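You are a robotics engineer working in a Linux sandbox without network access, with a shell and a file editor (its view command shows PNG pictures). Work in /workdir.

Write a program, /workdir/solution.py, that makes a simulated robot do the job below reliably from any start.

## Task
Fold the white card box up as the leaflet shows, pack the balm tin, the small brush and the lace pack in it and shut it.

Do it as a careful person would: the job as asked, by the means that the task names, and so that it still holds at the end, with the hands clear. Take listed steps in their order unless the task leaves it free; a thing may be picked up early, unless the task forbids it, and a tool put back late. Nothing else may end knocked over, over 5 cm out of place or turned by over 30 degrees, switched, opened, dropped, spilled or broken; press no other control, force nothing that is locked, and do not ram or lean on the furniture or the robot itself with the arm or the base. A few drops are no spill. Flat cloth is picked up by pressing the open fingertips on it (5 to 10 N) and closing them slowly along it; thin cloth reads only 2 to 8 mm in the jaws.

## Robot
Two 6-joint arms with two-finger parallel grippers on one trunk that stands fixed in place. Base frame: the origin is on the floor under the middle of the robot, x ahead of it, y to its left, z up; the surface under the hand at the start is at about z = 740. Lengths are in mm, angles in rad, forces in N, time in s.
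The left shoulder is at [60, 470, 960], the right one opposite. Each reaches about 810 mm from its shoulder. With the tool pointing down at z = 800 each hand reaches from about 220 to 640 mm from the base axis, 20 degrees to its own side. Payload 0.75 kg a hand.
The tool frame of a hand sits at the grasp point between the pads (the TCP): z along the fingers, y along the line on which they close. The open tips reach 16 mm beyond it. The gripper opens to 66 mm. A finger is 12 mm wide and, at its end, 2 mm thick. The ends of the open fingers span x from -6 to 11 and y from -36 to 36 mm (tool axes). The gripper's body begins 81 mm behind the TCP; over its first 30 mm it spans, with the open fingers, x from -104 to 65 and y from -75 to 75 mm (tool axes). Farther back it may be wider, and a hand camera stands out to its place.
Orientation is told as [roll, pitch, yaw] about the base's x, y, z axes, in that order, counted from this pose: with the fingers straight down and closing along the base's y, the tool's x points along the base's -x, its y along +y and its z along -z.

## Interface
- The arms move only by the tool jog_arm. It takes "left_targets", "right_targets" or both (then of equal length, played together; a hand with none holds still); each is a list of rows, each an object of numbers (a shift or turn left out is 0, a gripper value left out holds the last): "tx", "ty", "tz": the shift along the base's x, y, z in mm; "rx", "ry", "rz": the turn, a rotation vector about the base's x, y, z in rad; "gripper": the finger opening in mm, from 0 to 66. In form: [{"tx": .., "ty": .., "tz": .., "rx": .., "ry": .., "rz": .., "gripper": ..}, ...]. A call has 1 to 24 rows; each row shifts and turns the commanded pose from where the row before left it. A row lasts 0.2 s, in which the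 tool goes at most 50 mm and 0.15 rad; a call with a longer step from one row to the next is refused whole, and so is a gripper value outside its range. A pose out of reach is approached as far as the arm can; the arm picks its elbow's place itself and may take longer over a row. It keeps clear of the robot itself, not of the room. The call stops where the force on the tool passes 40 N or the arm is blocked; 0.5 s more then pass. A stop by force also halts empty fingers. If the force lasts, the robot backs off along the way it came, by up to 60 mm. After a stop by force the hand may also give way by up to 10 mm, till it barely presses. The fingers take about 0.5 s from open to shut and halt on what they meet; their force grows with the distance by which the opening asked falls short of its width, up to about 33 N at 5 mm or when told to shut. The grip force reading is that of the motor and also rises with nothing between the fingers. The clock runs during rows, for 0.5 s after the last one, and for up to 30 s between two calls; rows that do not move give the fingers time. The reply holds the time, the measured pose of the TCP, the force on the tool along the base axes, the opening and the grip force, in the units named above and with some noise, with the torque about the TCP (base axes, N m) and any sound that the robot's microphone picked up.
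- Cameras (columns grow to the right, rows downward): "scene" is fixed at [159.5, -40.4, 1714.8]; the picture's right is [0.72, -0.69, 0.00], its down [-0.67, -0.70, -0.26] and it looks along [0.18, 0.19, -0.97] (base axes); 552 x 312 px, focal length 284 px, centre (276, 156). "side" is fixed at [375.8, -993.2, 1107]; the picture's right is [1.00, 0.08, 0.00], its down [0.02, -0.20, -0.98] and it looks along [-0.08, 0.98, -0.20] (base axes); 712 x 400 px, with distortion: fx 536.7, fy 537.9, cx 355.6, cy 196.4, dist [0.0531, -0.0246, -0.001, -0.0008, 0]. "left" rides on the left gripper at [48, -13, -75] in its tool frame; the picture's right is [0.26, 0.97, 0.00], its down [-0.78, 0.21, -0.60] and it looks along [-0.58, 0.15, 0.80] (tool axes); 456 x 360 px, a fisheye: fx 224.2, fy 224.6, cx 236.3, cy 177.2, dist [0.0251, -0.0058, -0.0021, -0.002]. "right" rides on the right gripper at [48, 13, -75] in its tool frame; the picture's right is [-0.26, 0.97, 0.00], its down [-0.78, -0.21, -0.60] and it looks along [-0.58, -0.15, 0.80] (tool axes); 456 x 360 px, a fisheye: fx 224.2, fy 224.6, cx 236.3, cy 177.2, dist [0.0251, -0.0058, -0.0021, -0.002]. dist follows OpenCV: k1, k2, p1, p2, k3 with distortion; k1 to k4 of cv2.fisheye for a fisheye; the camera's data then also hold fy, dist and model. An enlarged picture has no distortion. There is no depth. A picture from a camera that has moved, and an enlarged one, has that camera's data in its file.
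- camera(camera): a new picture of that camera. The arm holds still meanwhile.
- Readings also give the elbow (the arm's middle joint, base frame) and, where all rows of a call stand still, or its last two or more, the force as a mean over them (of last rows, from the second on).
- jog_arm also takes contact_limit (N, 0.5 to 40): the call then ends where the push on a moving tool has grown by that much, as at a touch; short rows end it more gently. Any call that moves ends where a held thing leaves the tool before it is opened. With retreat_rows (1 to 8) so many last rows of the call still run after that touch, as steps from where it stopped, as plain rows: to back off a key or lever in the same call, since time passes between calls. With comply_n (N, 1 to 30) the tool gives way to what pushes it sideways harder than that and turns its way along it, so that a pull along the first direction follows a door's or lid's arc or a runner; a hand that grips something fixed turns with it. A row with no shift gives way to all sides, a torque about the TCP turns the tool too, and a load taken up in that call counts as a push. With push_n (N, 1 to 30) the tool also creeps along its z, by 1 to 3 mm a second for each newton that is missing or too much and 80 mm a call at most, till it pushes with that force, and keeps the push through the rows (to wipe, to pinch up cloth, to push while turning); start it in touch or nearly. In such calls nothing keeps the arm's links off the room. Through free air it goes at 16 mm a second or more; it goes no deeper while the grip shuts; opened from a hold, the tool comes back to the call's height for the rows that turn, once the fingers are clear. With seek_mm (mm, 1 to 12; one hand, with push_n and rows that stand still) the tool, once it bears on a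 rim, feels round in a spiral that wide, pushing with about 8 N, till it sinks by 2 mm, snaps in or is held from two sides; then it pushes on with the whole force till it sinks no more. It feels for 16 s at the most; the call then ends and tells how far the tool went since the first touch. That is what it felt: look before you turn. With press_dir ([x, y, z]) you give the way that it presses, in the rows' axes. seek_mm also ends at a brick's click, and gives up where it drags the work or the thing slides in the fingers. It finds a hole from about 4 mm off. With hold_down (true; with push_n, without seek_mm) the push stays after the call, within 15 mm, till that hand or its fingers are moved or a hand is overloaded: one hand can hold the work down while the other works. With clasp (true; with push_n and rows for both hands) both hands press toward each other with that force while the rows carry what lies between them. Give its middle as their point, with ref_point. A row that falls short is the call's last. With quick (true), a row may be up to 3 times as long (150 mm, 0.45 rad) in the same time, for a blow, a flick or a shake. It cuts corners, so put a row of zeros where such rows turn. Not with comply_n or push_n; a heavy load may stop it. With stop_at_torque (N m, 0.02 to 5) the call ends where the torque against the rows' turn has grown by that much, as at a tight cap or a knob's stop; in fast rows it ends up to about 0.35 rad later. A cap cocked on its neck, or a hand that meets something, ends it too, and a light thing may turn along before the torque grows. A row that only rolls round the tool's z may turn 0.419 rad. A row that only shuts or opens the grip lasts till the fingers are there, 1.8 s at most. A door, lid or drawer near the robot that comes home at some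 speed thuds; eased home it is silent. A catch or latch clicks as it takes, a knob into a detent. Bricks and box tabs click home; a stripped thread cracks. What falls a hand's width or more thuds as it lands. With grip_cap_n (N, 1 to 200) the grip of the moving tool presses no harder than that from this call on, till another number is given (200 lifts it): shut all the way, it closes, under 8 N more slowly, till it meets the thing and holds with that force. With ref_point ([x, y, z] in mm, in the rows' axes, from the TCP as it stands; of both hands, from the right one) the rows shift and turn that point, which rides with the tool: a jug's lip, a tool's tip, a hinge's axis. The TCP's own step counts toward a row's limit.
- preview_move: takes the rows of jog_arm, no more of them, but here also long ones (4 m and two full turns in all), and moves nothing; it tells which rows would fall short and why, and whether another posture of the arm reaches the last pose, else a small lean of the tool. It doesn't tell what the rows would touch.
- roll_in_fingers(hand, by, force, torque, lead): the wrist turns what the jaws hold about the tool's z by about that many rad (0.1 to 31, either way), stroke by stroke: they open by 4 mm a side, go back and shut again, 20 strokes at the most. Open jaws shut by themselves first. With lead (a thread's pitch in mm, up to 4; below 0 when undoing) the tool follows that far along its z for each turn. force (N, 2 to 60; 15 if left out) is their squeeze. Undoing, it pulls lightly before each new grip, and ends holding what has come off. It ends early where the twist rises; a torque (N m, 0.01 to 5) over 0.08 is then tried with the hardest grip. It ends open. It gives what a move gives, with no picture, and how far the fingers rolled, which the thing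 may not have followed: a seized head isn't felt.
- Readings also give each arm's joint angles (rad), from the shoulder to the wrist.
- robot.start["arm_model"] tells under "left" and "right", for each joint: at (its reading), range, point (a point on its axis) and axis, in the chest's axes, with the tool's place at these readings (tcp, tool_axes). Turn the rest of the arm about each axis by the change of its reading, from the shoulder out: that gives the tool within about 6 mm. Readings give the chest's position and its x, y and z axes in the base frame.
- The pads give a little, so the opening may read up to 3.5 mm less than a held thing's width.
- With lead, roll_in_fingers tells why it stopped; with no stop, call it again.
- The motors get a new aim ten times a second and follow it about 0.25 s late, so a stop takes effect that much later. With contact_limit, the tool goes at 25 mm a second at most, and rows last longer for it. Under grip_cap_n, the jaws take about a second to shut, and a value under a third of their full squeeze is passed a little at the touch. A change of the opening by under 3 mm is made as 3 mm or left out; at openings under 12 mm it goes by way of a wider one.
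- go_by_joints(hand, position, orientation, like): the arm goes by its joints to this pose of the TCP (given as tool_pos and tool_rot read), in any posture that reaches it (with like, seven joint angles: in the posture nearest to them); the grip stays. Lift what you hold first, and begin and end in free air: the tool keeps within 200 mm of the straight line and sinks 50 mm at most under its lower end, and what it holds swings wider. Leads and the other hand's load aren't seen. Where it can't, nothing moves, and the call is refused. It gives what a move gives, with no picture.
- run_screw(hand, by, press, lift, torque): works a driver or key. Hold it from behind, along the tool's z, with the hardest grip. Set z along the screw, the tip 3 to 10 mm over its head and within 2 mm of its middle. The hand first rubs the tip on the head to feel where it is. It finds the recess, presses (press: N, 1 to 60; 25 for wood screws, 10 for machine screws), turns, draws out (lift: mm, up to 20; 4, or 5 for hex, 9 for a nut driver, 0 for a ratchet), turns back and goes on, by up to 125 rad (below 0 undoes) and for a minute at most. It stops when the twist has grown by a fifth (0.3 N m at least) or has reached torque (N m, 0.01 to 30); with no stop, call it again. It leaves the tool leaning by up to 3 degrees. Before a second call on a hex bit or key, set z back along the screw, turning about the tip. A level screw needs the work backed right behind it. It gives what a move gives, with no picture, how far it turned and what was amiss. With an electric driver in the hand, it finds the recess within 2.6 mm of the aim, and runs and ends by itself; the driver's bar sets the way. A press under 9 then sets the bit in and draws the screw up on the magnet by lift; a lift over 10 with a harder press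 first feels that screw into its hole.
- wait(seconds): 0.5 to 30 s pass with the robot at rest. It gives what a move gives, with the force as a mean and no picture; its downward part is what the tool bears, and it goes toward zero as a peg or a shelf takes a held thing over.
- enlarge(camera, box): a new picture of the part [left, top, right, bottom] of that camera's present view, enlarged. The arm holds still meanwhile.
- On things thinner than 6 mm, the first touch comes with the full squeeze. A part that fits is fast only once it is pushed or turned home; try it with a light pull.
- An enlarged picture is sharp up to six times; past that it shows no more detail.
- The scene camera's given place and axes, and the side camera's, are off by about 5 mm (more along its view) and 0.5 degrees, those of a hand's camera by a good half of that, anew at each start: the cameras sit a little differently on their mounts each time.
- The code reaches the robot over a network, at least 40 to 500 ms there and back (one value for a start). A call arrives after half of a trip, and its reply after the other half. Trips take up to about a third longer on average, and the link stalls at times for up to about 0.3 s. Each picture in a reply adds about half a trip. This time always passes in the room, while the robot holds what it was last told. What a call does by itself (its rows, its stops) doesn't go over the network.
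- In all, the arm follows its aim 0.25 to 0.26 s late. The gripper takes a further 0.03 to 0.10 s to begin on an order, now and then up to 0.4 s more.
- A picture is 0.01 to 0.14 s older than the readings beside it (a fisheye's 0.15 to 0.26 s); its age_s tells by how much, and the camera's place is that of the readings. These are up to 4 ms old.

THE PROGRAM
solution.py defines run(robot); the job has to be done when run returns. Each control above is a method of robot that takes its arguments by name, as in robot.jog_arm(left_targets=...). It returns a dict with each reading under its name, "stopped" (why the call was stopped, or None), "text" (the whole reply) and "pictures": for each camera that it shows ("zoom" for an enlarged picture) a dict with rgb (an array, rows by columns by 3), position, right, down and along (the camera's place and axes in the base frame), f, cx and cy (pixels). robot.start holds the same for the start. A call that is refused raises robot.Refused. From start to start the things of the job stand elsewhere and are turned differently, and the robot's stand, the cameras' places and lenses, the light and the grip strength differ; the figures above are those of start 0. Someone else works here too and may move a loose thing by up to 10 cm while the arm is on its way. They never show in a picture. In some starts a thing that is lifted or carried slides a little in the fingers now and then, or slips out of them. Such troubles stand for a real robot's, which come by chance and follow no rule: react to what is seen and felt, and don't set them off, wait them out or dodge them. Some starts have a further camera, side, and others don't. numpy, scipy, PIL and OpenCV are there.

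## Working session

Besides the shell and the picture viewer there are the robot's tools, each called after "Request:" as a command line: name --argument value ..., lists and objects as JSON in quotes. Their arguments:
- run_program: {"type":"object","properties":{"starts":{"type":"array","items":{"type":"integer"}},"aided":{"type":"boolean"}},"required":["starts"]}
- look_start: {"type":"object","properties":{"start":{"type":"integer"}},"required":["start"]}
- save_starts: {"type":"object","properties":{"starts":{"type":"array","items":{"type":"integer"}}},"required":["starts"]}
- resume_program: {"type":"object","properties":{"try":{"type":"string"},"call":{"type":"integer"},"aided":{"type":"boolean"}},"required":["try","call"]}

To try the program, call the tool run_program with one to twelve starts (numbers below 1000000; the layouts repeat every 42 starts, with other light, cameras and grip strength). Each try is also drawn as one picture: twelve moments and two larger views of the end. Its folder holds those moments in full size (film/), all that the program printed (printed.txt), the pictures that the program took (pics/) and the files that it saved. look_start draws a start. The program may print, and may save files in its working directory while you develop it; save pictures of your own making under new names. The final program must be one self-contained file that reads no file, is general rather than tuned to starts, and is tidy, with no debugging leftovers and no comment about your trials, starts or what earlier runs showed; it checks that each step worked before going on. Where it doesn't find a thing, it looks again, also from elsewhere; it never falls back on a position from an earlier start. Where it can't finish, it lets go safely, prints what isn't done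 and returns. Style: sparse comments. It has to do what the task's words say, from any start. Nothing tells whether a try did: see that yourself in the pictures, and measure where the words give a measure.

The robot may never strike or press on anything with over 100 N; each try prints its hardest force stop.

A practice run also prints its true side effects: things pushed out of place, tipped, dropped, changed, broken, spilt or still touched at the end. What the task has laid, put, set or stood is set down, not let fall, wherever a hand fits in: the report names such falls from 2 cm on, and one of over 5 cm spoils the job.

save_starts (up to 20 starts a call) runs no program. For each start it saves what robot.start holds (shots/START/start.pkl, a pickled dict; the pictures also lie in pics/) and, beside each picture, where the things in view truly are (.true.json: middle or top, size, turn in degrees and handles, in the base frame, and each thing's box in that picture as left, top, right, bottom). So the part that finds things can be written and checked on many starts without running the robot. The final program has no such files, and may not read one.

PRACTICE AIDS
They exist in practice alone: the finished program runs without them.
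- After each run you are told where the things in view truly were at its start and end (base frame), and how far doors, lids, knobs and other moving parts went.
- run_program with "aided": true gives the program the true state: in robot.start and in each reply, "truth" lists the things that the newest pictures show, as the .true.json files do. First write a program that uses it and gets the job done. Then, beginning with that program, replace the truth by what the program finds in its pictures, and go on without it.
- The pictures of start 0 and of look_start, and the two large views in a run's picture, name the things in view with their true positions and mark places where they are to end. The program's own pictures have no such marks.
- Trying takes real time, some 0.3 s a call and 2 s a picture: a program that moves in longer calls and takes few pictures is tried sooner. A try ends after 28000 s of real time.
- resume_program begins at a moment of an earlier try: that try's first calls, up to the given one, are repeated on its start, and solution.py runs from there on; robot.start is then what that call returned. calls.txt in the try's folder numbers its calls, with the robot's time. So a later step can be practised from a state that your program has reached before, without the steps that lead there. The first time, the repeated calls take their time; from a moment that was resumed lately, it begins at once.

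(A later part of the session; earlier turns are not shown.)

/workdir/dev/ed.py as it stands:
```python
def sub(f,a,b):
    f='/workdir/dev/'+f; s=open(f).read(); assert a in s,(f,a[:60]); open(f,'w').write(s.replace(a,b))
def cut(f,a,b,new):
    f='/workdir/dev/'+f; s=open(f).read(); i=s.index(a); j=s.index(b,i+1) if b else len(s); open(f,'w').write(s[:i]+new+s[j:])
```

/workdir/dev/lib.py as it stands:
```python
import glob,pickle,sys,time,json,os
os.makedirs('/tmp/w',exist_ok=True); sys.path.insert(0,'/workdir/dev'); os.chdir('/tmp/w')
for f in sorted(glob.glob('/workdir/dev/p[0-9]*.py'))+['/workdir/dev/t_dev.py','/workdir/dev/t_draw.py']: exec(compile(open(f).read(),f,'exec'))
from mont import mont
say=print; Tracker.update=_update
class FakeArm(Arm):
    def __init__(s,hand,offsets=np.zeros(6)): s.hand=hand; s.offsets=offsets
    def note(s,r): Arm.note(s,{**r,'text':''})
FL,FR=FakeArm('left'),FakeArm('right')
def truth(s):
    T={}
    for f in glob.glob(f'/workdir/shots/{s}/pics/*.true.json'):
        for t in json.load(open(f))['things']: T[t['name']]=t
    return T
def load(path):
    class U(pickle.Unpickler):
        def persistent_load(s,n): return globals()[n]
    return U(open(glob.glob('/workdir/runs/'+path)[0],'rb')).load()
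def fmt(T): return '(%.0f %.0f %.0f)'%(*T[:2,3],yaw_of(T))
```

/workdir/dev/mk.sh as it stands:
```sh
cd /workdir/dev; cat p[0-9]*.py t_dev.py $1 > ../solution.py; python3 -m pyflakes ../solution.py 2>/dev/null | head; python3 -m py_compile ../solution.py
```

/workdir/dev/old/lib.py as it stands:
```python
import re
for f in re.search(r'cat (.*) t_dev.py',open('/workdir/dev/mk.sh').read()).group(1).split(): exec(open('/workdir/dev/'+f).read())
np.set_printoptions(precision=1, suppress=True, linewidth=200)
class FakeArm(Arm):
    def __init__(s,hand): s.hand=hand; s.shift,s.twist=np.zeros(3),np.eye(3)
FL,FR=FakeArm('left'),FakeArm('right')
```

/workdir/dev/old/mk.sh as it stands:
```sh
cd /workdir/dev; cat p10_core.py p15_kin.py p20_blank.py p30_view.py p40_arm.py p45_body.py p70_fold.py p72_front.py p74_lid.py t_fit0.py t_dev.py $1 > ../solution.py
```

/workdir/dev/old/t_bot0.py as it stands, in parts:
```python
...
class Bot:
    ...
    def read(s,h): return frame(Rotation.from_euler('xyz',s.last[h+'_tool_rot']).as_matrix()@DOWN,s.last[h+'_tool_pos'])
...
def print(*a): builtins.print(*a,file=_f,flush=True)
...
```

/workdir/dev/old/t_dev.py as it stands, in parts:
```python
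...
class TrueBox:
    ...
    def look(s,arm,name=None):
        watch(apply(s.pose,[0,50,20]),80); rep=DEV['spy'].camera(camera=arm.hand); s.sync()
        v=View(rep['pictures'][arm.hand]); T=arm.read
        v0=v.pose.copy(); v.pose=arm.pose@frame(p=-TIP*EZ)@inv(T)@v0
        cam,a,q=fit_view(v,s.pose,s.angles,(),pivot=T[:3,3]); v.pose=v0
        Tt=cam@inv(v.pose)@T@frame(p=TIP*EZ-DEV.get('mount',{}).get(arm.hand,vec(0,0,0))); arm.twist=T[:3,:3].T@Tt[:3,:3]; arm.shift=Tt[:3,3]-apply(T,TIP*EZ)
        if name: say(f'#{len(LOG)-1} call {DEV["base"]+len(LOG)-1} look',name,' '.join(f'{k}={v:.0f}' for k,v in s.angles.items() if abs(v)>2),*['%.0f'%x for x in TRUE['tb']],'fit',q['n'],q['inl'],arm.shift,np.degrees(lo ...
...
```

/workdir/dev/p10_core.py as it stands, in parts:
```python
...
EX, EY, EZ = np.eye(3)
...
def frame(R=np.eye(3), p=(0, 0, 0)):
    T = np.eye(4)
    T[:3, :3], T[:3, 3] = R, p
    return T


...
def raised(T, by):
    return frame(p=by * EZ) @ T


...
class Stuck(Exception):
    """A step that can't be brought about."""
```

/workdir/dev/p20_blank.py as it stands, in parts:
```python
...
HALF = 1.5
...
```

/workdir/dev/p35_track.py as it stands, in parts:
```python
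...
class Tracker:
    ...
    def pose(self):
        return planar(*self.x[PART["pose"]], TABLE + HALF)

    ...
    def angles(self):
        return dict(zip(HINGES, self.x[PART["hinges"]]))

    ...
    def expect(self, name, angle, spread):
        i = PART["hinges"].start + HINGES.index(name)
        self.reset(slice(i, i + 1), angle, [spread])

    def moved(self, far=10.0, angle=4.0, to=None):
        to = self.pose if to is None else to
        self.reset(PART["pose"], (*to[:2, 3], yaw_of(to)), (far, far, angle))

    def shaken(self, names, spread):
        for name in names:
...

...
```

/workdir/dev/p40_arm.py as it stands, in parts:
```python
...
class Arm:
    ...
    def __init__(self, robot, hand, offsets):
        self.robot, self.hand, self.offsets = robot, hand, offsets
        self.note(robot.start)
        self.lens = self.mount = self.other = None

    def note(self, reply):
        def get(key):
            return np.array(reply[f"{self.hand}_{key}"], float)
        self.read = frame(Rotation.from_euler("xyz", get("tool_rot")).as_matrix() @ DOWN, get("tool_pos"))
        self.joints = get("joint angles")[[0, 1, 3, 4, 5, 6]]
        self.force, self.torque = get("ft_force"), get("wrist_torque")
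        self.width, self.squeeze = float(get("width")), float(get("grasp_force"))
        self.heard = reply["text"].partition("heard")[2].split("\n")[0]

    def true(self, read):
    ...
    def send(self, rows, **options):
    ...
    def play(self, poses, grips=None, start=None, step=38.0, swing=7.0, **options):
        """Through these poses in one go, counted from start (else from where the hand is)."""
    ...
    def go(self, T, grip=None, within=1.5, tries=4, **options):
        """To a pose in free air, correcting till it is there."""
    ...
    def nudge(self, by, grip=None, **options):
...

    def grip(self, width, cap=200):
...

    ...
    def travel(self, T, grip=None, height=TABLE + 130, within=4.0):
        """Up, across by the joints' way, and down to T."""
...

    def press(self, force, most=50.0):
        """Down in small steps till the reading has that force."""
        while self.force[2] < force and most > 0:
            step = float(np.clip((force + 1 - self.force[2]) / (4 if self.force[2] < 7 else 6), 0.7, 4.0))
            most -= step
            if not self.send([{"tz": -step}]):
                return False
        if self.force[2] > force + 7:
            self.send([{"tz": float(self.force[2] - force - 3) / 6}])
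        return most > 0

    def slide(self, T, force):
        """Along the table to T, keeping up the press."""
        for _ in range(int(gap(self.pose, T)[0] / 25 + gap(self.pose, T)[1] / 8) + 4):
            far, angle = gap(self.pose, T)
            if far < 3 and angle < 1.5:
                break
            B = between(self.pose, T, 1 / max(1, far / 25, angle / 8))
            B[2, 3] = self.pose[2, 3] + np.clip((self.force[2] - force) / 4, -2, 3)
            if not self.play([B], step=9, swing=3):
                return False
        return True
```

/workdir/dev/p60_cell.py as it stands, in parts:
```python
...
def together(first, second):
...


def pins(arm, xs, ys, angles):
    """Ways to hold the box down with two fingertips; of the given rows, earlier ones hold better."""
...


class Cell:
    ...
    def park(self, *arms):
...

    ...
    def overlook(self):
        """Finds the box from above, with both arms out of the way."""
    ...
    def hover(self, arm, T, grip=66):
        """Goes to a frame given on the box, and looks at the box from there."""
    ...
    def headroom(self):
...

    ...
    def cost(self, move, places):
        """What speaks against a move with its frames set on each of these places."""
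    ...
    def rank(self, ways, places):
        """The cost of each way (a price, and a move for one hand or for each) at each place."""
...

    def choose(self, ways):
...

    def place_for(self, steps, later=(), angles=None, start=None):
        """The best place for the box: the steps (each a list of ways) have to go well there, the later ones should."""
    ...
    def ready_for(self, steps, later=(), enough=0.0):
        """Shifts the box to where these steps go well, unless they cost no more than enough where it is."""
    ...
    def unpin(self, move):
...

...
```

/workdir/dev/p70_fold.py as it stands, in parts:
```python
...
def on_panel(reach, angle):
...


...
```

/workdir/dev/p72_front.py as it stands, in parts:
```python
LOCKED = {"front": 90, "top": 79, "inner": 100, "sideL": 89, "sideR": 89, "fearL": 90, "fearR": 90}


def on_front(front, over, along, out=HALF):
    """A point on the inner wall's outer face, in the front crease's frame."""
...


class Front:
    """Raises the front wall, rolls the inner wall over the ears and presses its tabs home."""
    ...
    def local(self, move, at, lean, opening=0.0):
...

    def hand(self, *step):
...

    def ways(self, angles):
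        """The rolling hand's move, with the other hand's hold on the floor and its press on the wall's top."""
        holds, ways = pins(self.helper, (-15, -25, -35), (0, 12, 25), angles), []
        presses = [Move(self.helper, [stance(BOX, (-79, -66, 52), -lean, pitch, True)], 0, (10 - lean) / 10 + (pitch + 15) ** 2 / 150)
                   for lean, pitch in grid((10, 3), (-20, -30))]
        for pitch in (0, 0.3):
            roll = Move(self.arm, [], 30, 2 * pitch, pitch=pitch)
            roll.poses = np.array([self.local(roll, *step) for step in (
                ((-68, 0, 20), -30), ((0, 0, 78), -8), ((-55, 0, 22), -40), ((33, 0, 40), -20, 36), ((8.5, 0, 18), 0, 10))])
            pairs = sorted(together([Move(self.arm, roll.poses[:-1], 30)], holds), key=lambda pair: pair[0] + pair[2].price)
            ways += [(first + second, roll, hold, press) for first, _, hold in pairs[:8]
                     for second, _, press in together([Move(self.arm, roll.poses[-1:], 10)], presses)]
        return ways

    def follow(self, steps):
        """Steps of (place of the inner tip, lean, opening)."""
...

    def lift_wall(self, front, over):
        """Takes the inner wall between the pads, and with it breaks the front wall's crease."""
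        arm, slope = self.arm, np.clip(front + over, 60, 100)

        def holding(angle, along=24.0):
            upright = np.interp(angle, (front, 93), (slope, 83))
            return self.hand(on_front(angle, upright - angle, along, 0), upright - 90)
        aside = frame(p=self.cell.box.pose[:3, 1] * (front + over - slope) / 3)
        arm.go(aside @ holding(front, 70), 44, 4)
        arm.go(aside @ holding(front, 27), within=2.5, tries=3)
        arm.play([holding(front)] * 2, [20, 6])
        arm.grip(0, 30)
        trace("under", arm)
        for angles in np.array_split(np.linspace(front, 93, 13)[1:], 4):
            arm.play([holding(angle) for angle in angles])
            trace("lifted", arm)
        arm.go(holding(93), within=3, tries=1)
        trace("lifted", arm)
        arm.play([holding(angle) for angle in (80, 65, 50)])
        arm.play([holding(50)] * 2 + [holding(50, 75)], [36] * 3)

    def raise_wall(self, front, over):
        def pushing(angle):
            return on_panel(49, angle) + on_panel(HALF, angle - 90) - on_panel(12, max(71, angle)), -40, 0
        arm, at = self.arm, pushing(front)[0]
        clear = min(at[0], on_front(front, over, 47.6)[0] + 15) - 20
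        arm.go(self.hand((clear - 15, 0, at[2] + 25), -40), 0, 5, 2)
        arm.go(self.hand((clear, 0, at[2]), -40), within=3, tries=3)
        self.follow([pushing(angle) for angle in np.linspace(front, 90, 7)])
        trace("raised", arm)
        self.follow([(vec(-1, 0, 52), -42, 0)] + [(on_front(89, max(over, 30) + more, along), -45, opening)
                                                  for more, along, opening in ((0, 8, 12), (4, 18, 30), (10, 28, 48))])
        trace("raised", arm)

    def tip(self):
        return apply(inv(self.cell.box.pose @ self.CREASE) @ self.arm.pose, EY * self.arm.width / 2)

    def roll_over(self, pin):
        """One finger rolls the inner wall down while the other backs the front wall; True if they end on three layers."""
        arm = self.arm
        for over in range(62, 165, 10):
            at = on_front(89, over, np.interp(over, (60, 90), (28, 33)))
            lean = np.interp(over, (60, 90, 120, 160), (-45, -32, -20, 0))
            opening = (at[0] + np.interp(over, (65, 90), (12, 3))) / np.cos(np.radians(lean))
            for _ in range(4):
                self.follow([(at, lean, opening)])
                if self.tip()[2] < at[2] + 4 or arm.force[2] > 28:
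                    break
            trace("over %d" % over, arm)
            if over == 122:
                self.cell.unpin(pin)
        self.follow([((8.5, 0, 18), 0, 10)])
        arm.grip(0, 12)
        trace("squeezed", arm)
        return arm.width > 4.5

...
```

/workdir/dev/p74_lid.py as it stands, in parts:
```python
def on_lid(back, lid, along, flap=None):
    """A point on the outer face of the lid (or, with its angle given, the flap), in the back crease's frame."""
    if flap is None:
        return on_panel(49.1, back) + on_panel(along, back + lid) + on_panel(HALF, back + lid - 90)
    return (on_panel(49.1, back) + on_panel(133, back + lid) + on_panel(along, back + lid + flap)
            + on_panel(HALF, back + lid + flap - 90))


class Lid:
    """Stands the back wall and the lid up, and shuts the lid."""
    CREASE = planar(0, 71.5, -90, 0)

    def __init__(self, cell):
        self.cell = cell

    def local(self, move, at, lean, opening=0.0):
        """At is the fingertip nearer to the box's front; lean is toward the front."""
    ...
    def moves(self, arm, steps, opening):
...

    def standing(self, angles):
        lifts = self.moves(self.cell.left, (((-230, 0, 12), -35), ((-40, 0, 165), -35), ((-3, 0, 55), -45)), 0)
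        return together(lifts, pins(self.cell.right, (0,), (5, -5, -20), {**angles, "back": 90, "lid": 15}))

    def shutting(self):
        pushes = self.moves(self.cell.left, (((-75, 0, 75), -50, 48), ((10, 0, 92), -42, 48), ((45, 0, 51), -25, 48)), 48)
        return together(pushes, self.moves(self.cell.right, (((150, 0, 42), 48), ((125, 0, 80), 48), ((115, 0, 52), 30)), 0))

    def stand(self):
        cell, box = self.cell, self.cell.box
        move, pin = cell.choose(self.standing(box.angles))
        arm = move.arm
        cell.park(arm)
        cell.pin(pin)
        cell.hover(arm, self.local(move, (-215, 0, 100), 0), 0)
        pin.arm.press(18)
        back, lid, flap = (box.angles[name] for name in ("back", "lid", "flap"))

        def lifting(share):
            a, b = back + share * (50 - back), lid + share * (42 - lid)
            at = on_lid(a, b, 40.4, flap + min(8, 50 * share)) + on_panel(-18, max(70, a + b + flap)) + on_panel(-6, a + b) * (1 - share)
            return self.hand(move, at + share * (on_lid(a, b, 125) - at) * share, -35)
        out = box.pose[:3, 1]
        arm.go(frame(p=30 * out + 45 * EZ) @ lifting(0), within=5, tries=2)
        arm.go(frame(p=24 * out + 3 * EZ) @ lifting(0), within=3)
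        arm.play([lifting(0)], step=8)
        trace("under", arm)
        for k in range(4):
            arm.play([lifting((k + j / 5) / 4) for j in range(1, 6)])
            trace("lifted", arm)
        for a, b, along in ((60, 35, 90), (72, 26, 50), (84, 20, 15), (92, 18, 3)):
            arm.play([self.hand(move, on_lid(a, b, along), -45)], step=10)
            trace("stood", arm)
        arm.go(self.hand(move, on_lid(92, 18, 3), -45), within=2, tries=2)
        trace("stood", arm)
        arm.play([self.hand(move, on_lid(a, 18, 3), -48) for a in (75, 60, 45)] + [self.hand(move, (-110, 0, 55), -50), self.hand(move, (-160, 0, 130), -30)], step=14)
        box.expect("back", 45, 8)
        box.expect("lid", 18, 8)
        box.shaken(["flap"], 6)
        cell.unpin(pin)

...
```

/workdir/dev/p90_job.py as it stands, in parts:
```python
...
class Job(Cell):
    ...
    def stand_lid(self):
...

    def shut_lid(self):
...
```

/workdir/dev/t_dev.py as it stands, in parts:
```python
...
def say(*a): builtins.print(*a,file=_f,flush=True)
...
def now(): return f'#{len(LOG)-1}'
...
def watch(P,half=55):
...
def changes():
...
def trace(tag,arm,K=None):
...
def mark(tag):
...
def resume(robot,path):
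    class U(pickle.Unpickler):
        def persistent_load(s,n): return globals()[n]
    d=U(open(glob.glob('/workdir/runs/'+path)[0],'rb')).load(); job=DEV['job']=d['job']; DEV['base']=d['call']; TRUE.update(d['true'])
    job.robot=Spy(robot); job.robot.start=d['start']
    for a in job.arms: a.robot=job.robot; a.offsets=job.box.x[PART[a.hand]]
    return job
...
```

Request:
resume_program --try "049_start12" --call 1272 --aided true

```text
start 12: the program ran to its end; ended at 1861 s after 252 calls; force stops 2, the hardest at 45 N; side effects: none; picture: runs/051_start12/film.png
truly, at the start (base frame, mm): white card box middle [392.0, 300.0, 741.0], turned -7.0 degrees; balm tin middle [303.0, -1.0, 750.0], turned -113.0 degrees; white card box inside top [392.0, 302.0, 743.0], turned -7.0 degrees; small brush middle [383.0, -189.0, 750.0], turned -138.0 degrees; lace pack middle [504.0, -46.0, 749.0], turned 39.0 degrees; white card box back wall middle [404.0, 395.0, 741.0], turned to -0.0 degrees (shut 90.0, open 0.0); white card box left side middle [277.0, 313.0, 741.0], turned to 0.0 degrees (shut 90.0, open 0.0); white card box left back ear middle [288.0, 409.0, 741.0], turned to 0.0 degrees (shut 90.0, open 0.0); white card box front wall middle [381.0, 204.0, 741.0], turned to -0.0 degrees (shut 90.0, open 0.0); white card box right side middle [508.0, 286.0, 741.0], turned to 0.0 degrees (shut 90.0, open 0.0); white card box right back ear middle [519.0, 381.0, 741.0], turned to 0.0 degrees (shut 90.0, open 0.0); white card box wall top middle [378.0, 177.0, 741.0], turned to -0.0 degrees (shut 90.0, open 0.0); white card box lid middle [414.0, 486.0, 741.0], turned to 0.0 degrees (shut 90.0, open 0.0); white card box left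 front ear middle [266.0, 217.0, 741.0], turned to -0.0 degrees (shut 90.0, open 0.0); white card box inner wall middle [374.0, 149.0, 741.0], turned to 0.0 degrees (shut 90.0, open 0.0); white card box right front ear middle [496.0, 189.0, 741.0], turned to -0.0 degrees (shut 90.0, open 0.0)
truly, at the end (base frame, mm): white card box middle [354.0, 36.0, 742.0], turned -16.0 degrees; balm tin middle [480.0, -207.0, 750.0], turned -15.0 degrees; white card box inside top [355.0, 38.0, 743.0], turned -16.0 degrees; small brush middle [355.0, -221.0, 750.0], turned 0.0 degrees; lace pack middle [552.0, -115.0, 749.0], turned 58.0 degrees; brown cream jar middle [320.0, -355.0, 760.0], turned -90.0 degrees; white cream jar middle [395.0, -355.0, 760.0], turned -90.0 degrees; blue cream dauber middle [320.0, -285.0, 769.0], turned -90.0 degrees; black cream dauber middle [395.0, -285.0, 769.0], turned -90.0 degrees; white card box left lid wing middle [325.0, 243.0, 760.0], turned to 93.4 degrees (shut 90.0, open 0.0); black cream jar middle [470.0, -355.0, 760.0], turned -90.0 degrees; white card box lid flap middle [429.0, 290.0, 758.0], turned to 56.4 degrees (shut 90.0, open 0.0)
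truly, parts that move: white card box back wall turns from 90 (shut) to 0 (open) degrees: -0 at the start, -0.7 to 0.8 on the way, -0.1 at the end; white card box left side turns from 90 (shut) to 0 (open) degrees: 0 at the start, 0 to 90.7 on the way, 82.1 at the end; white card box left back ear turns from 90 (shut) to 0 (open) degrees: 0 at the start, 0 to 90.1 on the way, 88.7 at the end; white card box front wall turns from 90 (shut) to 0 (open) degrees: -0 at the start, -0.2 to 93.8 on the way, 53.8 at the end; white card box right side turns from 90 (shut) to 0 (open) degrees: 0 at the start, 0 to 88.4 on the way, 81.8 at the end; white card box right back ear turns from 90 (shut) to 0 (open) degrees: 0 at the start, 0 to 87.4 on the way, 85.6 at the end; white card box wall top turns from 90 (shut) to 0 (open) degrees: -0 at the start, -2.4 to 70.4 on the way, 39.7 at the end; white card box lid turns from 90 (shut) to 0 (open) degrees: 0 at the start, -0.3 to 0.1 on the way, -0 at the end
```

```bash
cd /workdir/dev; cut -c1-150 ../runs/051_start12/out.txt
```

```text
#0 shift (374 66 -8) (380 120 -36) 2.2
#6 look l BAD 99/171 err 10 8 1
#19 look l BAD 137/301 err 8 5 -0
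inner #19 24 26/31 36 51 #104 f0 p0.0 (379 122 -36) (395 146 -37)
MARK inner2 1376
#104 shift (395 146 -37) (350 45 -18) 7.4
#115 look l ok 89/100 err 8 2 -0 bearR 79/86?2
#119 look l ok 120/164 err 8 2 -0 bearL 82/89?1
#130 front est 2 51 inner=50 flap=57 sideR=78 fearR=90 bearR=86 wingR=91 sideL=82 fearL=90 bearL=89 wingL=94 | 341 38 741 -18 0
#137 under [  57.  -138.4   26.8] w1.8 g33 Fz4 | front=2 top=3 inner=56 | 342 37 741 -18 0
#139 lifted [  56.2 -137.    32.1] w1.8 g33 Fz-8 | front=6 inner=58 | 341 36 741 -18 0
#141 lifted [  59.8 -118.9   63.1] w1.8 g33 Fz-5 | front=41 top=0 inner=32 | 343 37 741 -17 0
#143 lifted [ 56.4 -94.   83.9] w1.8 g33 Fz-5 | front=73 top=-2 inner=6 | 342 36 743 -18 1
#145 lifted [ 61.  -70.7  83.8] w1.8 g33 Fz-0 | front=91 inner=-5 fearR=94 fearL=97 | 344 37 741 -17 0
#147 lifted [ 61.4 -68.7  83.3] w2.1 g34 Fz9 | front=93 inner=-7 fearR=106 fearL=116 | 344 37 741 -17 0
#151 front est 45 25 front=46 top=1 inner=22 fearR=91 fearL=91 | 344 37 741 -17 0
#158 raised [ 59.  -77.3  32.2] w0.0 g25 Fz3 | front=83 | 344 37 741 -17 0
#160 raised [ 58.8 -71.9  49.4] w47.9 g0 Fz-5 | front=92 top=3 fearR=96 fearL=99 | 352 42 741 -12 0
#164 over 62 [ 55.2 -62.   54.9] w54.2 g1 Fz2 | top=5 inner=38 fearR=95 fearL=97 | 352 42 741 -12 0
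#166 over 72 [ 54.8 -59.4  52. ] w51.8 g1 Fz4 | top=7 inner=51 fearR=92 fearL=93 | 352 42 741 -12 0
#168 over 82 [ 55.  -56.4  49. ] w49.0 g1 Fz6 | top=9 inner=61 fearR=100 fearL=103 | 352 42 741 -12 0
#170 over 92 [ 55.2 -52.4  44.7] w46.2 g0 Fz8 | front=94 top=13 inner=73 fearR=107 sideL=80 fearL=116 | 352 42 741 -12 0
#175 over 102 [ 56.  -51.1  43.9] w46.5 g1 Fz28 | top=17 fearL=114 | 352 42 741 -12 0
#177 over 112 [ 56.5 -50.   45.1] w43.0 g2 Fz34 | top=19 fearR=109 | 352 42 741 -12 0
#178 STOP 1 (right hand): the force on the tool
#182 over 122 [ 57.2 -48.4  46. ] w39.2 g1 Fz34 | top=21 sideR=81 fearL=109 | 352 43 741 -12 0
#184 STOP 2 (right hand): the force on the tool
#188 over 132 [ 57.8 -52.6  33.2] w36.4 g4 Fz17 | front=90 top=24 inner=108 sideR=84 fearR=90 sideL=84 fearL=90 | 353 43 741 -12 0
#190 over 142 [ 57.3 -57.9  27. ] w32.5 g4 Fz16 | top=31 inner=113 | 351 37 741 -13 0
#192 over 152 [ 53.5 -70.    8.3] w26.9 g3 Fz7 | top=39 inner=118 sideR=86 sideL=86 | 347 23 742 -15 0
#193 STOP 1 (right hand): the held thing left t
#194 over 162 [ 52.2 -73.8   8. ] w15.7 g14 Fz0 | top=46 inner=125 | 349 26 746 -17 1
#197 squeezed [ 54.5 -71.3   6.8] w8.8 g18 Fz-4 | top=58 inner=121 | 352 31 745 -17 1
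#213 ridge [-75.8 -70.4  55.5] w0.0 g24 Fz14 | top=61 inner=119 | 354 30 747 -16 3
#226 ridge [-73.2 -75.5  55.3] w0.0 g24 Fz23 | top=64 inner=116 sideR=88 sideL=88 | 355 28 749 -15 4
#243 ridge [-69.5 -82.5  54.6] w0.0 g24 Fz31 | top=70 inner=110 | 356 25 752 -13 5
#251 look s BAD 197/410 err -4 3 -0 front 90/54?3 top 79/40?3 inner 100/70?3
#252 look s ok 262/413 err 7 5 -0 front 90/54?7 top 79/40?3 inner 100/70?7
MARK front 1524
```

```bash
cd /workdir/dev; cat > /tmp/e.py <<'E'
exec(open('/workdir/dev/ed.py').read())
f='p72_front.py'
cut(f,'    def raise_wall(self','    def tip(','''    def raise_wall(self, front, over):
        """With the inner finger on the inner wall or, if that is bent far over, with the outer one on the front wall."""
        def pushing(share):
            angle = front + share * (86 - front)
            at = on_front(angle, over + share * (60 - over), 30 + 8 * share) if over < 70 else on_panel(36, angle) + (35, 0, 37)
            return at, -45, 54
        at = pushing(0)[0]
        self.arm.go(self.hand(at + (-35, 0, 20), -45, 54), 54, 5, 2)
        self.arm.go(self.hand(at - 16 * EX, -45, 54), within=3, tries=3)
        for shares in np.array_split(np.linspace(0, 1, 9), 3):
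            self.follow([pushing(share) for share in shares])
            trace("raised", self.arm)

''')
cut(f,'''        for over in range(62''',None,'''        for over in range(70, 165, 10):
            at = on_front(87, over, np.interp(over, (60, 110), (38, 30)))
            lean = np.interp(over, (60, 90, 120, 160), (-45, -32, -20, 0))
            opening = (at[0] + np.interp(over, (70, 130), (6, 3))) / np.cos(np.radians(lean))
            for _ in range(3):
                self.follow([(at, lean, opening)])
                if self.tip()[2] < at[2] + 4 or arm.force[2] > 20:
                    break
            trace("over %d" % over, arm)
            if over == 130:
                self.cell.unpin(pin)
        self.follow([((8.5, 0, 22), 0, 10)])
        arm.grip(0, 12)
        trace("squeezed", arm)
        return arm.width > 4.5

    def lock(self, press):
        """Presses on the wall's top till both tabs click."""
        box, helper = self.cell.box, self.helper
        box.moved(6, 3)
        for name, angle in {**LOCKED, "top": 58, "inner": 121}.items():
            box.expect(name, angle, 2)
        helper.go(box.pose @ press.poses[0] @ frame(p=-70 * EZ), 50, 6, 2)
        self.cell.look(helper)
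        T, clicks = box.pose @ press.poses[0], helper.clicks
        helper.go(raised(T, 14), 0, 1.5)
        for force in (16, 28, 32, 35, 38):
            if helper.clicks < clicks + 2 and helper.press(force, 20, T) and force > 20:
                self.arm.send([{"tz": -2.5}])
                trace("ridge", helper)
        helper.play([T @ frame(p=-70 * EZ)])
        return helper.clicks >= clicks + 2

    def fold(self, rounds=6):
        cell, box, pin = self.cell, self.cell.box, None
        for _ in range(rounds):
            if pin is None:
                cell.ready_for([self.ways(box.angles)])
                self.move, pin, press = cell.choose(self.ways(box.angles))
                cell.park(self.arm)
                cell.pin(pin)
            cell.hover(self.arm, self.local(self.move, (-113, 0, 80), -15), 44)
            front, over = box.angles["front"], box.angles["top"] + box.angles["inner"]
            say(now(), "front est %.0f %.0f" % (front, over), changes())
            if not cell.holding(pin):
                cell.unpin(pin)
                pin = None
            elif front < 30:
                self.lift_wall(front, over)
                box.moved(5, 2)
                box.expect("front", 35, 15)
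                box.expect("inner", 35, 20)
            else:
                self.raise_wall(front, over)
                locked = self.roll_over(pin) and self.lock(press)
                pin = None
                self.arm.grip(50)
                self.arm.nudge(70 * EZ)
                for name, angle in (LOCKED if locked else SPRUNG).items():
                    box.expect(name, angle, 1.5 if locked else 4 if name == "top" else 14)
                cell.overlook()
                if box.angles["front"] > 84:
                    return
        raise Stuck("the front wall doesn't lock")


''')
sub(f,'''"fearR": 90}
''','''"fearR": 90}
SPRUNG = {"front": 58, "top": 38, "inner": 70, "sideL": 82, "sideR": 82}
''')
sub(f,'np.linspace(front, 93, 13)','np.linspace(front, 90, 13)')
sub(f,'(front, 93), (slope','(front, 90), (slope')
sub(f,'''        arm.go(holding(93), within=3, tries=1)
        trace("lifted", arm)
''','')
sub(f,'((-55, 0, 22), -40), ((33, 0, 40), -20, 36)','((-65, 0, 55), -45, 54), ((33, 0, 40), -20, 36)')
f='p40_arm.py'
cut(f,'    def press(self','    def slide(','''    def press(self, force, most=50.0, over=None):
        """Down in small steps till the reading has that force; with a frame given, the tips are kept over it."""
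        while self.force[2] < force and most > 0:
            step = float(np.clip((force + 1 - self.force[2]) / (4 if self.force[2] < 7 else 6), 0.7, 4.0))
            most -= step
            x, y = (0, 0) if over is None else ((over - self.pose)[:2, 3] / 2).clip(-1.5, 1.5)
            if not self.send([{"tx": float(x), "ty": float(y), "tz": -step}]):
                return False
        if self.force[2] > force + 7:
            self.send([{"tz": float(self.force[2] - force - 3) / 6}])
        return most > 0

''')
sub(f,'''self.heard = reply["text"].partition("heard")[2].split("\\n")[0]''','''self.clicks += reply["text"].partition("heard")[2].split("\\n")[0].count("click")''')
sub(f,'self.robot, self.hand, self.offsets = robot, hand, offsets','self.robot, self.hand, self.offsets, self.clicks = robot, hand, offsets, 0')
sub('t_dev.py','for a in job.arms: a.robot=job.robot;','for a in job.arms: a.__dict__.setdefault("clicks",0); a.robot=job.robot;')
sub('lib.py','s.hand=hand;','s.hand=hand; s.clicks=0;')
E
python3 /tmp/e.py; cat > e3.py <<'E'
@guarded
def run(robot):
    j=resume(robot,'051_start12/mark_inner2.pkl'); DEV['cam']='scene'; DEV['show']=('raised','over','squeezed','ridge')
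    Front(j).fold(); mark('front')
E
sh mk.sh e3.py
```

```text
(no output)
```

Request:
resume_program --try "051_start12" --call 1376 --aided true

```text
start 12: the program ran to its end; ended at 1862 s after 141 calls; force stops 0; side effects: none; picture: runs/052_start12/film.png
truly, at the start (base frame, mm): white card box middle [392.0, 300.0, 741.0], turned -7.0 degrees; balm tin middle [303.0, -1.0, 750.0], turned -113.0 degrees; white card box inside top [392.0, 302.0, 743.0], turned -7.0 degrees; small brush middle [383.0, -189.0, 750.0], turned -138.0 degrees; lace pack middle [504.0, -46.0, 749.0], turned 39.0 degrees; white card box back wall middle [404.0, 395.0, 741.0], turned to -0.0 degrees (shut 90.0, open 0.0); white card box left side middle [277.0, 313.0, 741.0], turned to 0.0 degrees (shut 90.0, open 0.0); white card box left back ear middle [288.0, 409.0, 741.0], turned to 0.0 degrees (shut 90.0, open 0.0); white card box front wall middle [381.0, 204.0, 741.0], turned to -0.0 degrees (shut 90.0, open 0.0); white card box right side middle [508.0, 286.0, 741.0], turned to 0.0 degrees (shut 90.0, open 0.0); white card box right back ear middle [519.0, 381.0, 741.0], turned to 0.0 degrees (shut 90.0, open 0.0); white card box wall top middle [378.0, 177.0, 741.0], turned to -0.0 degrees (shut 90.0, open 0.0); white card box lid middle [414.0, 486.0, 741.0], turned to 0.0 degrees (shut 90.0, open 0.0); white card box left front ear middle [266.0, 217.0, 741.0], turned to -0.0 degrees (shut 90.0, open 0.0); white card box inner wall middle [374.0, 149.0, 741.0], turned to 0.0 degrees (shut 90.0, open 0.0); white card box right front ear middle [496.0, 189.0, 741.0], turned to -0.0 degrees (shut 90.0, open 0.0)
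truly, at the end (base frame, mm): white card box middle [337.0, 30.0, 742.0], turned -19.0 degrees; balm tin middle [480.0, -207.0, 750.0], turned -15.0 degrees; white card box inside top [338.0, 31.0, 743.0], turned -19.0 degrees; small brush middle [355.0, -221.0, 750.0], turned 0.0 degrees; lace pack middle [552.0, -115.0, 749.0], turned 58.0 degrees; brown cream jar middle [320.0, -355.0, 760.0], turned -90.0 degrees; white cream jar middle [395.0, -355.0, 760.0], turned -90.0 degrees; blue cream dauber middle [320.0, -285.0, 769.0], turned -90.0 degrees; black cream dauber middle [395.0, -285.0, 769.0], turned -90.0 degrees; white card box left lid wing middle [316.0, 237.0, 760.0], turned to 93.5 degrees (shut 90.0, open 0.0); black cream jar middle [470.0, -355.0, 760.0], turned -90.0 degrees; white card box lid flap middle [421.0, 281.0, 758.0], turned to 56.5 degrees (shut 90.0, open 0.0)
truly, parts that move: white card box back wall turns from 90 (shut) to 0 (open) degrees: -0 at the start, -0.8 to 1.3 on the way, -0 at the end; white card box left side turns from 90 (shut) to 0 (open) degrees: 0 at the start, 0 to 90.7 on the way, 88.6 at the end; white card box left back ear turns from 90 (shut) to 0 (open) degrees: 0 at the start, 0 to 90.1 on the way, 89 at the end; white card box front wall turns from 90 (shut) to 0 (open) degrees: -0 at the start, -0.2 to 90.5 on the way, 89.5 at the end; white card box right side turns from 90 (shut) to 0 (open) degrees: 0 at the start, 0 to 88.9 on the way, 88.9 at the end; white card box right back ear turns from 90 (shut) to 0 (open) degrees: 0 at the start, 0 to 87.4 on the way, 86.2 at the end; white card box wall top turns from 90 (shut) to 0 (open) degrees: -0 at the start, -2.3 to 79.8 on the way, 78.3 at the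 end; white card box lid turns from 90 (shut) to 0 (open) degrees: 0 at the start, -0.2 to 0.1 on the way, -0.1 at the end
```

```bash
cd /workdir/dev; cut -c1-150 ../runs/052_start12/out.txt
```

```text
#0 shift (395 146 -37) (350 45 -18) 7.4
#11 look l ok 98/133 err 7 2 -0 sideR 68/78?4
#28 front est 2 51 inner=50 flap=57 sideR=78 fearR=90 bearR=86 wingR=91 sideL=82 fearL=90 bearL=89 wingL=94 | 341 38 741 -18 0
#42 front est 37 29 front=43 inner=17 | 343 36 741 -18 0
#50 raised [  57.3 -128.8   55. ] w53.9 g0 Fz0 | front=50 inner=23 | 343 36 741 -18 0
#52 raised [ 56.  -95.1  68.6] w53.9 g0 Fz4 | front=69 top=2 inner=31 | 343 36 741 -18 0
#54 raised [ 57.8 -59.6  59.3] w53.9 g0 Fz4 | front=90 top=5 inner=44 | 343 36 741 -18 0
#56 over 70 [ 57.7 -55.7  55. ] w54.2 g1 Fz5 | top=6 inner=54 | 343 36 741 -18 0
#58 over 80 [ 57.5 -56.   50.3] w50.4 g1 Fz6 | front=88 top=9 inner=68 | 343 36 741 -18 0
#60 over 90 [ 57.5 -55.7  45.5] w47.9 g1 Fz5 | top=10 inner=82 | 343 36 741 -18 0
#63 over 100 [ 57.6 -54.5  43.9] w44.8 g3 Fz11 | inner=87 fearR=94 | 343 36 741 -18 0
#66 over 110 [ 58.1 -56.9  36.6] w40.9 g4 Fz9 | inner=106 sideR=83 fearR=89 | 343 35 741 -18 0
#68 over 120 [ 56.1 -63.   30.3] w36.8 g3 Fz7 | front=90 top=12 inner=124 sideR=85 sideL=85 | 343 33 741 -19 0
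#70 over 130 [ 54.2 -60.6  29.1] w33.2 g2 Fz7 |  | 343 32 741 -20 0
#72 STOP 1 (right hand): the held thing left t
#73 over 140 [ 51.3 -63.9  24.6] w27.6 g5 Fz-0 | inner=127 | 337 25 742 -20 0
#75 over 150 [ 56.  -61.7  28.6] w25.9 g6 Fz2 | top=16 | 341 26 744 -20 2
#77 over 160 [ 57.8 -63.4  23.9] w21.7 g8 Fz2 | top=26 | 342 26 742 -19 0
#80 squeezed [ 56.6 -68.2  23.1] w13.6 g12 Fz4 | top=44 inner=123 sideR=87 sideL=87 | 340 25 742 -18 0
#83 look l ok 237/349 err 7 5 0 top 58/46?2
#126 TEXT ['heard: click, click']
MARK front 1517
```

```bash
cd /workdir/dev; cp p74_lid.py old/p74_lid_a.py; cat > /tmp/e.py <<'E'
exec(open('/workdir/dev/ed.py').read())
f='p74_lid.py'
cut(f,'def on_lid(','class Lid','''def on_lid(back, lid, along):
    """A point on the lid's outer face, in the back crease's frame."""
    return on_panel(49.1, back) + on_panel(along, back + lid) + on_panel(HALF, back + lid - 90)


def on_flap(back, lid, flap, along, out=HALF):
    return (on_panel(49.1, back) + on_panel(133, back + lid) + on_panel(along, back + lid + flap)
            + on_panel(out, back + lid + flap - 90))


''')
cut(f,'    def standing(',None,'''    def standing(self, angles):
        lifts = self.moves(self.cell.left, ((on_flap(0, 0, 60, 18), -30), (on_flap(45, 0, 45, 18), 0), (on_flap(85, 0, 22, 18), 17)), 20)
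        return together(lifts, pins(self.cell.right, (0, 25), (15, 0, -15), {**angles, "back": 85, "flap": 22}))

    def shutting(self):
        pushes = self.moves(self.cell.left, ((on_lid(45, 0, 118), -50), (on_lid(88, 25, 60), -48, 48), (on_lid(90, 90, 45), -25, 48)), 48)
        return together(pushes, self.moves(self.cell.right, (((150, 0, 42), 48), ((125, 0, 80), 48), ((115, 0, 52), 30)), 0))

    def stand(self):
        """Takes the flap between the pads, and with it draws the lid and the back wall up."""
        cell, box = self.cell, self.cell.box
        move, pin = cell.choose(self.standing(box.angles))
        arm = move.arm
        cell.park(arm)
        cell.pin(pin)
        cell.hover(arm, self.local(move, (-205, 0, 110), -10), 44)
        cell.holding(pin)
        first, lid, flap = (box.angles[name] for name in ("back", "lid", "flap"))
        slope = np.clip(first + lid + flap, 60, 105)

        def holding(back, along=18.0):
            upright = np.interp(back, (first, 85), (slope, 107))
            return self.hand(move, on_flap(back, lid, upright - back - lid, along, 0), upright - 90)
        aside = frame(p=box.pose[:3, 1] * (slope - first - lid - flap) / 3)
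        arm.go(aside @ holding(first, 65), 44, 4)
        arm.go(aside @ holding(first, 20), within=2.5, tries=3)
        arm.play([holding(first)] * 2, [20, 6])
        arm.grip(0, 30)
        trace("under", arm)
        for angles in np.array_split(np.linspace(first, 85, 19)[1:], 6):
            arm.play([holding(angle) for angle in angles])
            trace("lifted", arm)
        arm.play([holding(angle) for angle in np.linspace(80, 48, 7)])
        arm.play([holding(48)] * 2 + [holding(48, 70)], [40] * 3)
        box.moved(5, 2)
        box.expect("back", 35, 15)
        box.shaken(["lid", "flap"], 10)
        cell.unpin(pin)

    def shut(self):
        cell, box = self.cell, self.cell.box
        push, tuck = cell.choose(self.shutting())
        cell.hover(tuck.arm, self.local(tuck, (170, 0, 90), 40), 0)
        tuck.arm.go(self.hand(tuck, (158, 0, 42), 48), within=3)
        tuck.arm.go(self.hand(tuck, (146, 0, 40), 48), within=2)
        first, bent, flap = (box.angles[name] for name in ("back", "lid", "flap"))

        def pushing(back, lid, along=45):
            return self.hand(push, on_lid(back, lid, along), np.interp(back + lid, (110, 150, 180), (-50, -42, -28)), 48)

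        def tucking(lid, angle):
            return self.hand(tuck, on_flap(89, lid, angle, 25), 48)
        out, start = box.pose[:3, 1], pushing(first, bent, 116)
        push.arm.travel(frame(p=60 * out + 30 * EZ) @ start, 48, cell.headroom() + 20)
        push.arm.go(frame(p=22 * out) @ start, within=3)
        path = [(first, bent, 116), (72, max(bent, 6), 112), (86, max(bent, 12), 90), (88, max(bent, 22), 62), (89, 36, 45), (89, 52, 45), (89, 64, 45)]
        for a, b in zip(path, path[1:]):
            push.arm.play([pushing(*step) for step in np.linspace(a, b, 4)[1:]], step=14)
            trace("pushed", push.arm)
        push.arm.go(pushing(*path[-1]), within=2, tries=2)
        trace("pushed", push.arm)
        tuck.arm.play([self.hand(tuck, at, 48) for at in ((185, 0, 50), (185, 0, 125))])
        tuck.arm.go(tucking(64, flap - 25), within=3)
        for angle in np.linspace(flap, 110, 5):
            tuck.arm.play([tucking(64, angle)], step=5)
            trace("tucked", tuck.arm)
        for lid in (69, 73, 77):
            tuck.arm.play([tucking(lid, 108)], step=5)
            push.arm.play([pushing(89, lid)], step=5)
            trace("entered", tuck.arm)
        tuck.arm.play([self.hand(tuck, at, 48) for at in ((160, 0, 66), (160, 0, 110))])
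        trace("left", tuck.arm)
        push.arm.go(pushing(89, 88), within=2, tries=2)
        trace("down", push.arm)
        tuck.arm.go(self.hand(tuck, (115, 0, 75), 30), within=4)
        tuck.arm.press(18)
        trace("seated", tuck.arm)
        push.arm.play([push.arm.pose @ frame(p=-70 * EZ)])
        trace("off", push.arm)
        tuck.arm.nudge(60 * EZ)
        trace("off", tuck.arm)


''')
E
python3 /tmp/e.py; cat > e3.py <<'E'
@guarded
def run(robot):
    j=resume(robot,'052_start12/mark_front.pkl'); DEV['cam']='scene'; DEV['show']=('under','lifted','pushed','tucked','entered','left','down','seated','off')
    j.stand_lid(); say(j.box.angles['back'],j.box.angles['lid'],j.box.angles['flap'],changes()); j.shut_lid()
    j.park(*j.arms); j.robot.wait(seconds=5); watch(j.box.pose[:3,3],90); say(changes())
E
sh mk.sh e3.py; cat > d12.py <<'E'
exec(open('lib.py').read())
j=load('052_start12/mark_front.pkl')['job']; L=Lid(j)
for ways in (L.standing(j.box.angles),L.shutting()):
    B=j.place_for([ways]); P=B[None]; r=j.rank(ways,P)[:,0]; w=ways[r.argmin()]
    print(fmt(B),'%.1f near %.1f'%(DEV['total'],w[0]),[(j.cost(m,P)[0].round(1),getattr(m,'pitch',0),getattr(m,'flip',0),m.poses[0][:3,3]) for m in w[1:]], j.rank(ways,j.box.pose[None]).min())
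E
python3 d12.py
```

```text
(347 31 -18) 0.8 near 0.0 [(np.float64(0.0), np.int64(0), np.int64(1), array([ -0. , 263.9,  14.8])), (np.float64(0.8), 0, 0, array([25. , 15. ,  1.5]))] 0.7531731266344015
(347 31 -18) 1.0 near 0.0 [(np.float64(0.0), np.int64(0), np.int64(1), array([ -0. , 190.7, 117.1])), (np.float64(1.0), np.int64(-14), np.int64(1), array([  0. , -78.5,  42. ]))] 1.0
```

Request:
resume_program --try "052_start12" --call 1517 --aided true

```text
start 12: the program ran to its end; ended at 2068 s after 164 calls; force stops 0; side effects: none; picture: runs/053_start12/film.png
truly, at the start (base frame, mm): white card box middle [392.0, 300.0, 741.0], turned -7.0 degrees; balm tin middle [303.0, -1.0, 750.0], turned -113.0 degrees; white card box inside top [392.0, 302.0, 743.0], turned -7.0 degrees; small brush middle [383.0, -189.0, 750.0], turned -138.0 degrees; lace pack middle [504.0, -46.0, 749.0], turned 39.0 degrees; white card box back wall middle [404.0, 395.0, 741.0], turned to -0.0 degrees (shut 90.0, open 0.0); white card box left side middle [277.0, 313.0, 741.0], turned to 0.0 degrees (shut 90.0, open 0.0); white card box left back ear middle [288.0, 409.0, 741.0], turned to 0.0 degrees (shut 90.0, open 0.0); white card box front wall middle [381.0, 204.0, 741.0], turned to -0.0 degrees (shut 90.0, open 0.0); white card box right side middle [508.0, 286.0, 741.0], turned to 0.0 degrees (shut 90.0, open 0.0); white card box right back ear middle [519.0, 381.0, 741.0], turned to 0.0 degrees (shut 90.0, open 0.0); white card box wall top middle [378.0, 177.0, 741.0], turned to -0.0 degrees (shut 90.0, open 0.0); white card box lid middle [414.0, 486.0, 741.0], turned to 0.0 degrees (shut 90.0, open 0.0); white card box left front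 ear middle [266.0, 217.0, 741.0], turned to -0.0 degrees (shut 90.0, open 0.0); white card box inner wall middle [374.0, 149.0, 741.0], turned to 0.0 degrees (shut 90.0, open 0.0); white card box right front ear middle [496.0, 189.0, 741.0], turned to -0.0 degrees (shut 90.0, open 0.0)
truly, at the end (base frame, mm): white card box middle [323.0, 16.0, 741.0], turned -21.0 degrees; balm tin middle [480.0, -207.0, 750.0], turned -15.0 degrees; white card box inside top [324.0, 18.0, 743.0], turned -21.0 degrees; small brush middle [355.0, -221.0, 750.0], turned 0.0 degrees; lace pack middle [552.0, -115.0, 749.0], turned 58.0 degrees; brown cream jar middle [320.0, -355.0, 760.0], turned -90.0 degrees; white cream jar middle [395.0, -355.0, 760.0], turned -90.0 degrees; blue cream dauber middle [320.0, -285.0, 769.0], turned -90.0 degrees; black cream dauber middle [395.0, -285.0, 769.0], turned -90.0 degrees; black cream jar middle [470.0, -355.0, 760.0], turned -90.0 degrees
truly, parts that move: white card box back wall turns from 90 (shut) to 0 (open) degrees: -0 at the start, -0.8 to 90.5 on the way, 87.5 at the end; white card box left side turns from 90 (shut) to 0 (open) degrees: 0 at the start, 0 to 89.8 on the way, 89.8 at the end; white card box left back ear turns from 90 (shut) to 0 (open) degrees: 0 at the start, 0 to 90.2 on the way, 89.4 at the end; white card box front wall turns from 90 (shut) to 0 (open) degrees: -0 at the start, -0.1 to 90.5 on the way, 89.6 at the end; white card box right side turns from 90 (shut) to 0 (open) degrees: 0 at the start, 0 to 89.8 on the way, 89.8 at the end; white card box right back ear turns from 90 (shut) to 0 (open) degrees: 0 at the start, 0 to 90.1 on the way, 89.4 at the end; white card box wall top turns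 from 90 (shut) to 0 (open) degrees: -0 at the start, -2.3 to 79.8 on the way, 77.8 at the end; white card box lid turns from 90 (shut) to 0 (open) degrees: 0 at the start, -0.2 to 95.4 on the way, 93.7 at the end
```

```bash
cd /workdir/dev; cut -c1-150 ../runs/053_start12/out.txt
```

```text
#25 look l ok 63/84 err 7 0 1 flap 45/56?2
#31 under [ -1.1 266.4  14.5] w1.8 g33 Fz0 | front=90 top=78 inner=101 flap=60 sideR=89 fearR=90 bearR=86 wingR=91 sideL=89 fearL=90 bearL=89 wingL=94
#33 lifted [ -2.3 260.   55. ] w1.8 g33 Fz-5 | back=8 lid=8 flap=53 | 341 38 741 -19 0
#35 lifted [ -1.1 238.1 103.3] w1.8 g33 Fz-4 | back=16 lid=20 flap=41 | 342 38 741 -19 0
#37 lifted [  0.2 197.9 140.9] w1.8 g33 Fz-5 | lid=42 flap=26 | 342 38 741 -19 0
#39 lifted [ -1.8 159.7 176. ] w1.8 g33 Fz-9 | back=49 lid=20 flap=22 | 342 40 741 -19 0
#41 lifted [  0.2 129.7 188.3] w1.8 g33 Fz-9 | back=60 | 343 40 742 -19 0
#43 lifted [  0.1  85.  197. ] w1.8 g33 Fz-12 | back=75 lid=16 flap=15 bearR=88 | 343 41 742 -19 1
MARK stood 1568
33.8246266721117 0.40509973046909303 44.27774461539123 back=26 lid=14 flap=37 | 334 27 741 -20 0
#54 look r BAD 82/192 err 8 6 1
#54 look r BAD 66/188 err 8 6 1
#57 look s ok 218/312 err 7 3 1 flap 44/37?2 bearL 72/89?3
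#60 look r BAD 84/200 err 7 3 1 flap 44/37?2 bearL 72/89?3
#60 look r BAD 88/199 err 7 3 1 flap 44/37?2 bearL 72/89?3
#63 look s ok 204/306 err 7 2 0 back 34/26?3 lid 1/14?4 flap 44/37?2 bearL 72/89?3
#66 look r BAD 91/195 err 7 2 0 back 34/26?3 lid 1/14?4 flap 44/37?2 bearL 72/89?3
#66 look r BAD 95/190 err 7 2 0 back 34/26?3 lid 1/14?4 flap 44/37?2 bearL 72/89?3
#69 look s ok 209/312 err 7 1 1 back 33/26?2 lid 1/14?3 flap 44/37?1 bearL 72/89?2
#72 look r BAD 89/202 err 7 1 1 back 33/26?2 lid 1/14?3 flap 44/37?1 bearL 72/89?2
#72 look r BAD 92/194 err 7 1 1 back 33/26?2 lid 1/14?3 flap 44/37?1 bearL 72/89?2
#75 look s ok 206/308 err 7 1 0 back 33/26?1 lid 1/14?2 flap 44/37?1 bearL 72/89?2
#90 pushed [ -5.2 131.3 123.1] w47.9 g0 Fz-5 | back=57 lid=25 | 332 22 742 -19 0
#92 pushed [  1.8  80.6 130.8] w47.9 g0 Fz3 | back=62 | 335 33 771 -19 24
#94 pushed [ 3.1 69.1 90.8] w47.9 g0 Fz3 | back=84 | 333 28 755 -19 11
#96 pushed [ 2.3 65.4 69.9] w47.6 g0 Fz3 | back=90 lid=33 bearR=90 | 331 23 744 -18 2
#98 pushed [ 1.3 61.  60.7] w47.6 g0 Fz4 | lid=46 | 330 22 741 -18 0
#100 pushed [ 1.3 51.6 56.9] w48.3 g1 Fz6 | lid=59 | 330 21 741 -18 0
#103 pushed [ 2.  51.4 56.3] w48.3 g2 Fz7 |  | 330 21 741 -18 0
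#108 tucked [  1.7 -68.5 105.2] w0.0 g26 Fz4 | back=88 lid=66 flap=64 | 319 12 741 -19 0
#110 tucked [  2.  -69.1  94.8] w0.0 g26 Fz4 | back=85 lid=72 flap=68 | 319 12 741 -19 0
#112 tucked [  1.4 -68.7  88.4] w0.0 g25 Fz5 | lid=74 flap=76 | 319 13 741 -20 0
#114 tucked [ -2.8 -55.7  85.9] w0.0 g25 Fz4 | lid=70 flap=111 | 323 16 741 -20 0
#116 tucked [ -1.8 -51.5  84.2] w0.0 g25 Fz4 | flap=121 | 323 16 741 -20 0
#119 entered [ -0.8 -50.9  76.3] w0.0 g26 Fz1 | flap=123 | 323 16 741 -20 0
#122 entered [ -0.  -55.2  65.9] w0.0 g26 Fz2 | lid=75 flap=118 | 323 16 741 -20 0
#125 entered [ -0.2 -57.1  56.1] w0.0 g26 Fz2 | lid=79 flap=116 | 323 17 741 -19 0
#127 left [ -3.  -87.9 103.9] w0.0 g26 Fz-6 | flap=93 | 321 14 741 -20 0
#130 down [-1.5 45.4 42.1] w48.3 g2 Fz8 | back=87 lid=89 flap=90 | 322 14 741 -20 0
#154 seated [  3.4 -37.   46.4] w0.0 g26 Fz20 | lid=95 flap=84 | 325 18 741 -20 0
#156 off [ 2.4 85.2 88.4] w47.9 g0 Fz-4 |  | 325 19 741 -20 0
#158 off [ -0.6 -47.1  74.1] w0.0 g25 Fz-5 | lid=94 flap=86 | 323 16 741 -21 0
 | 323 16 741 -21 0
```

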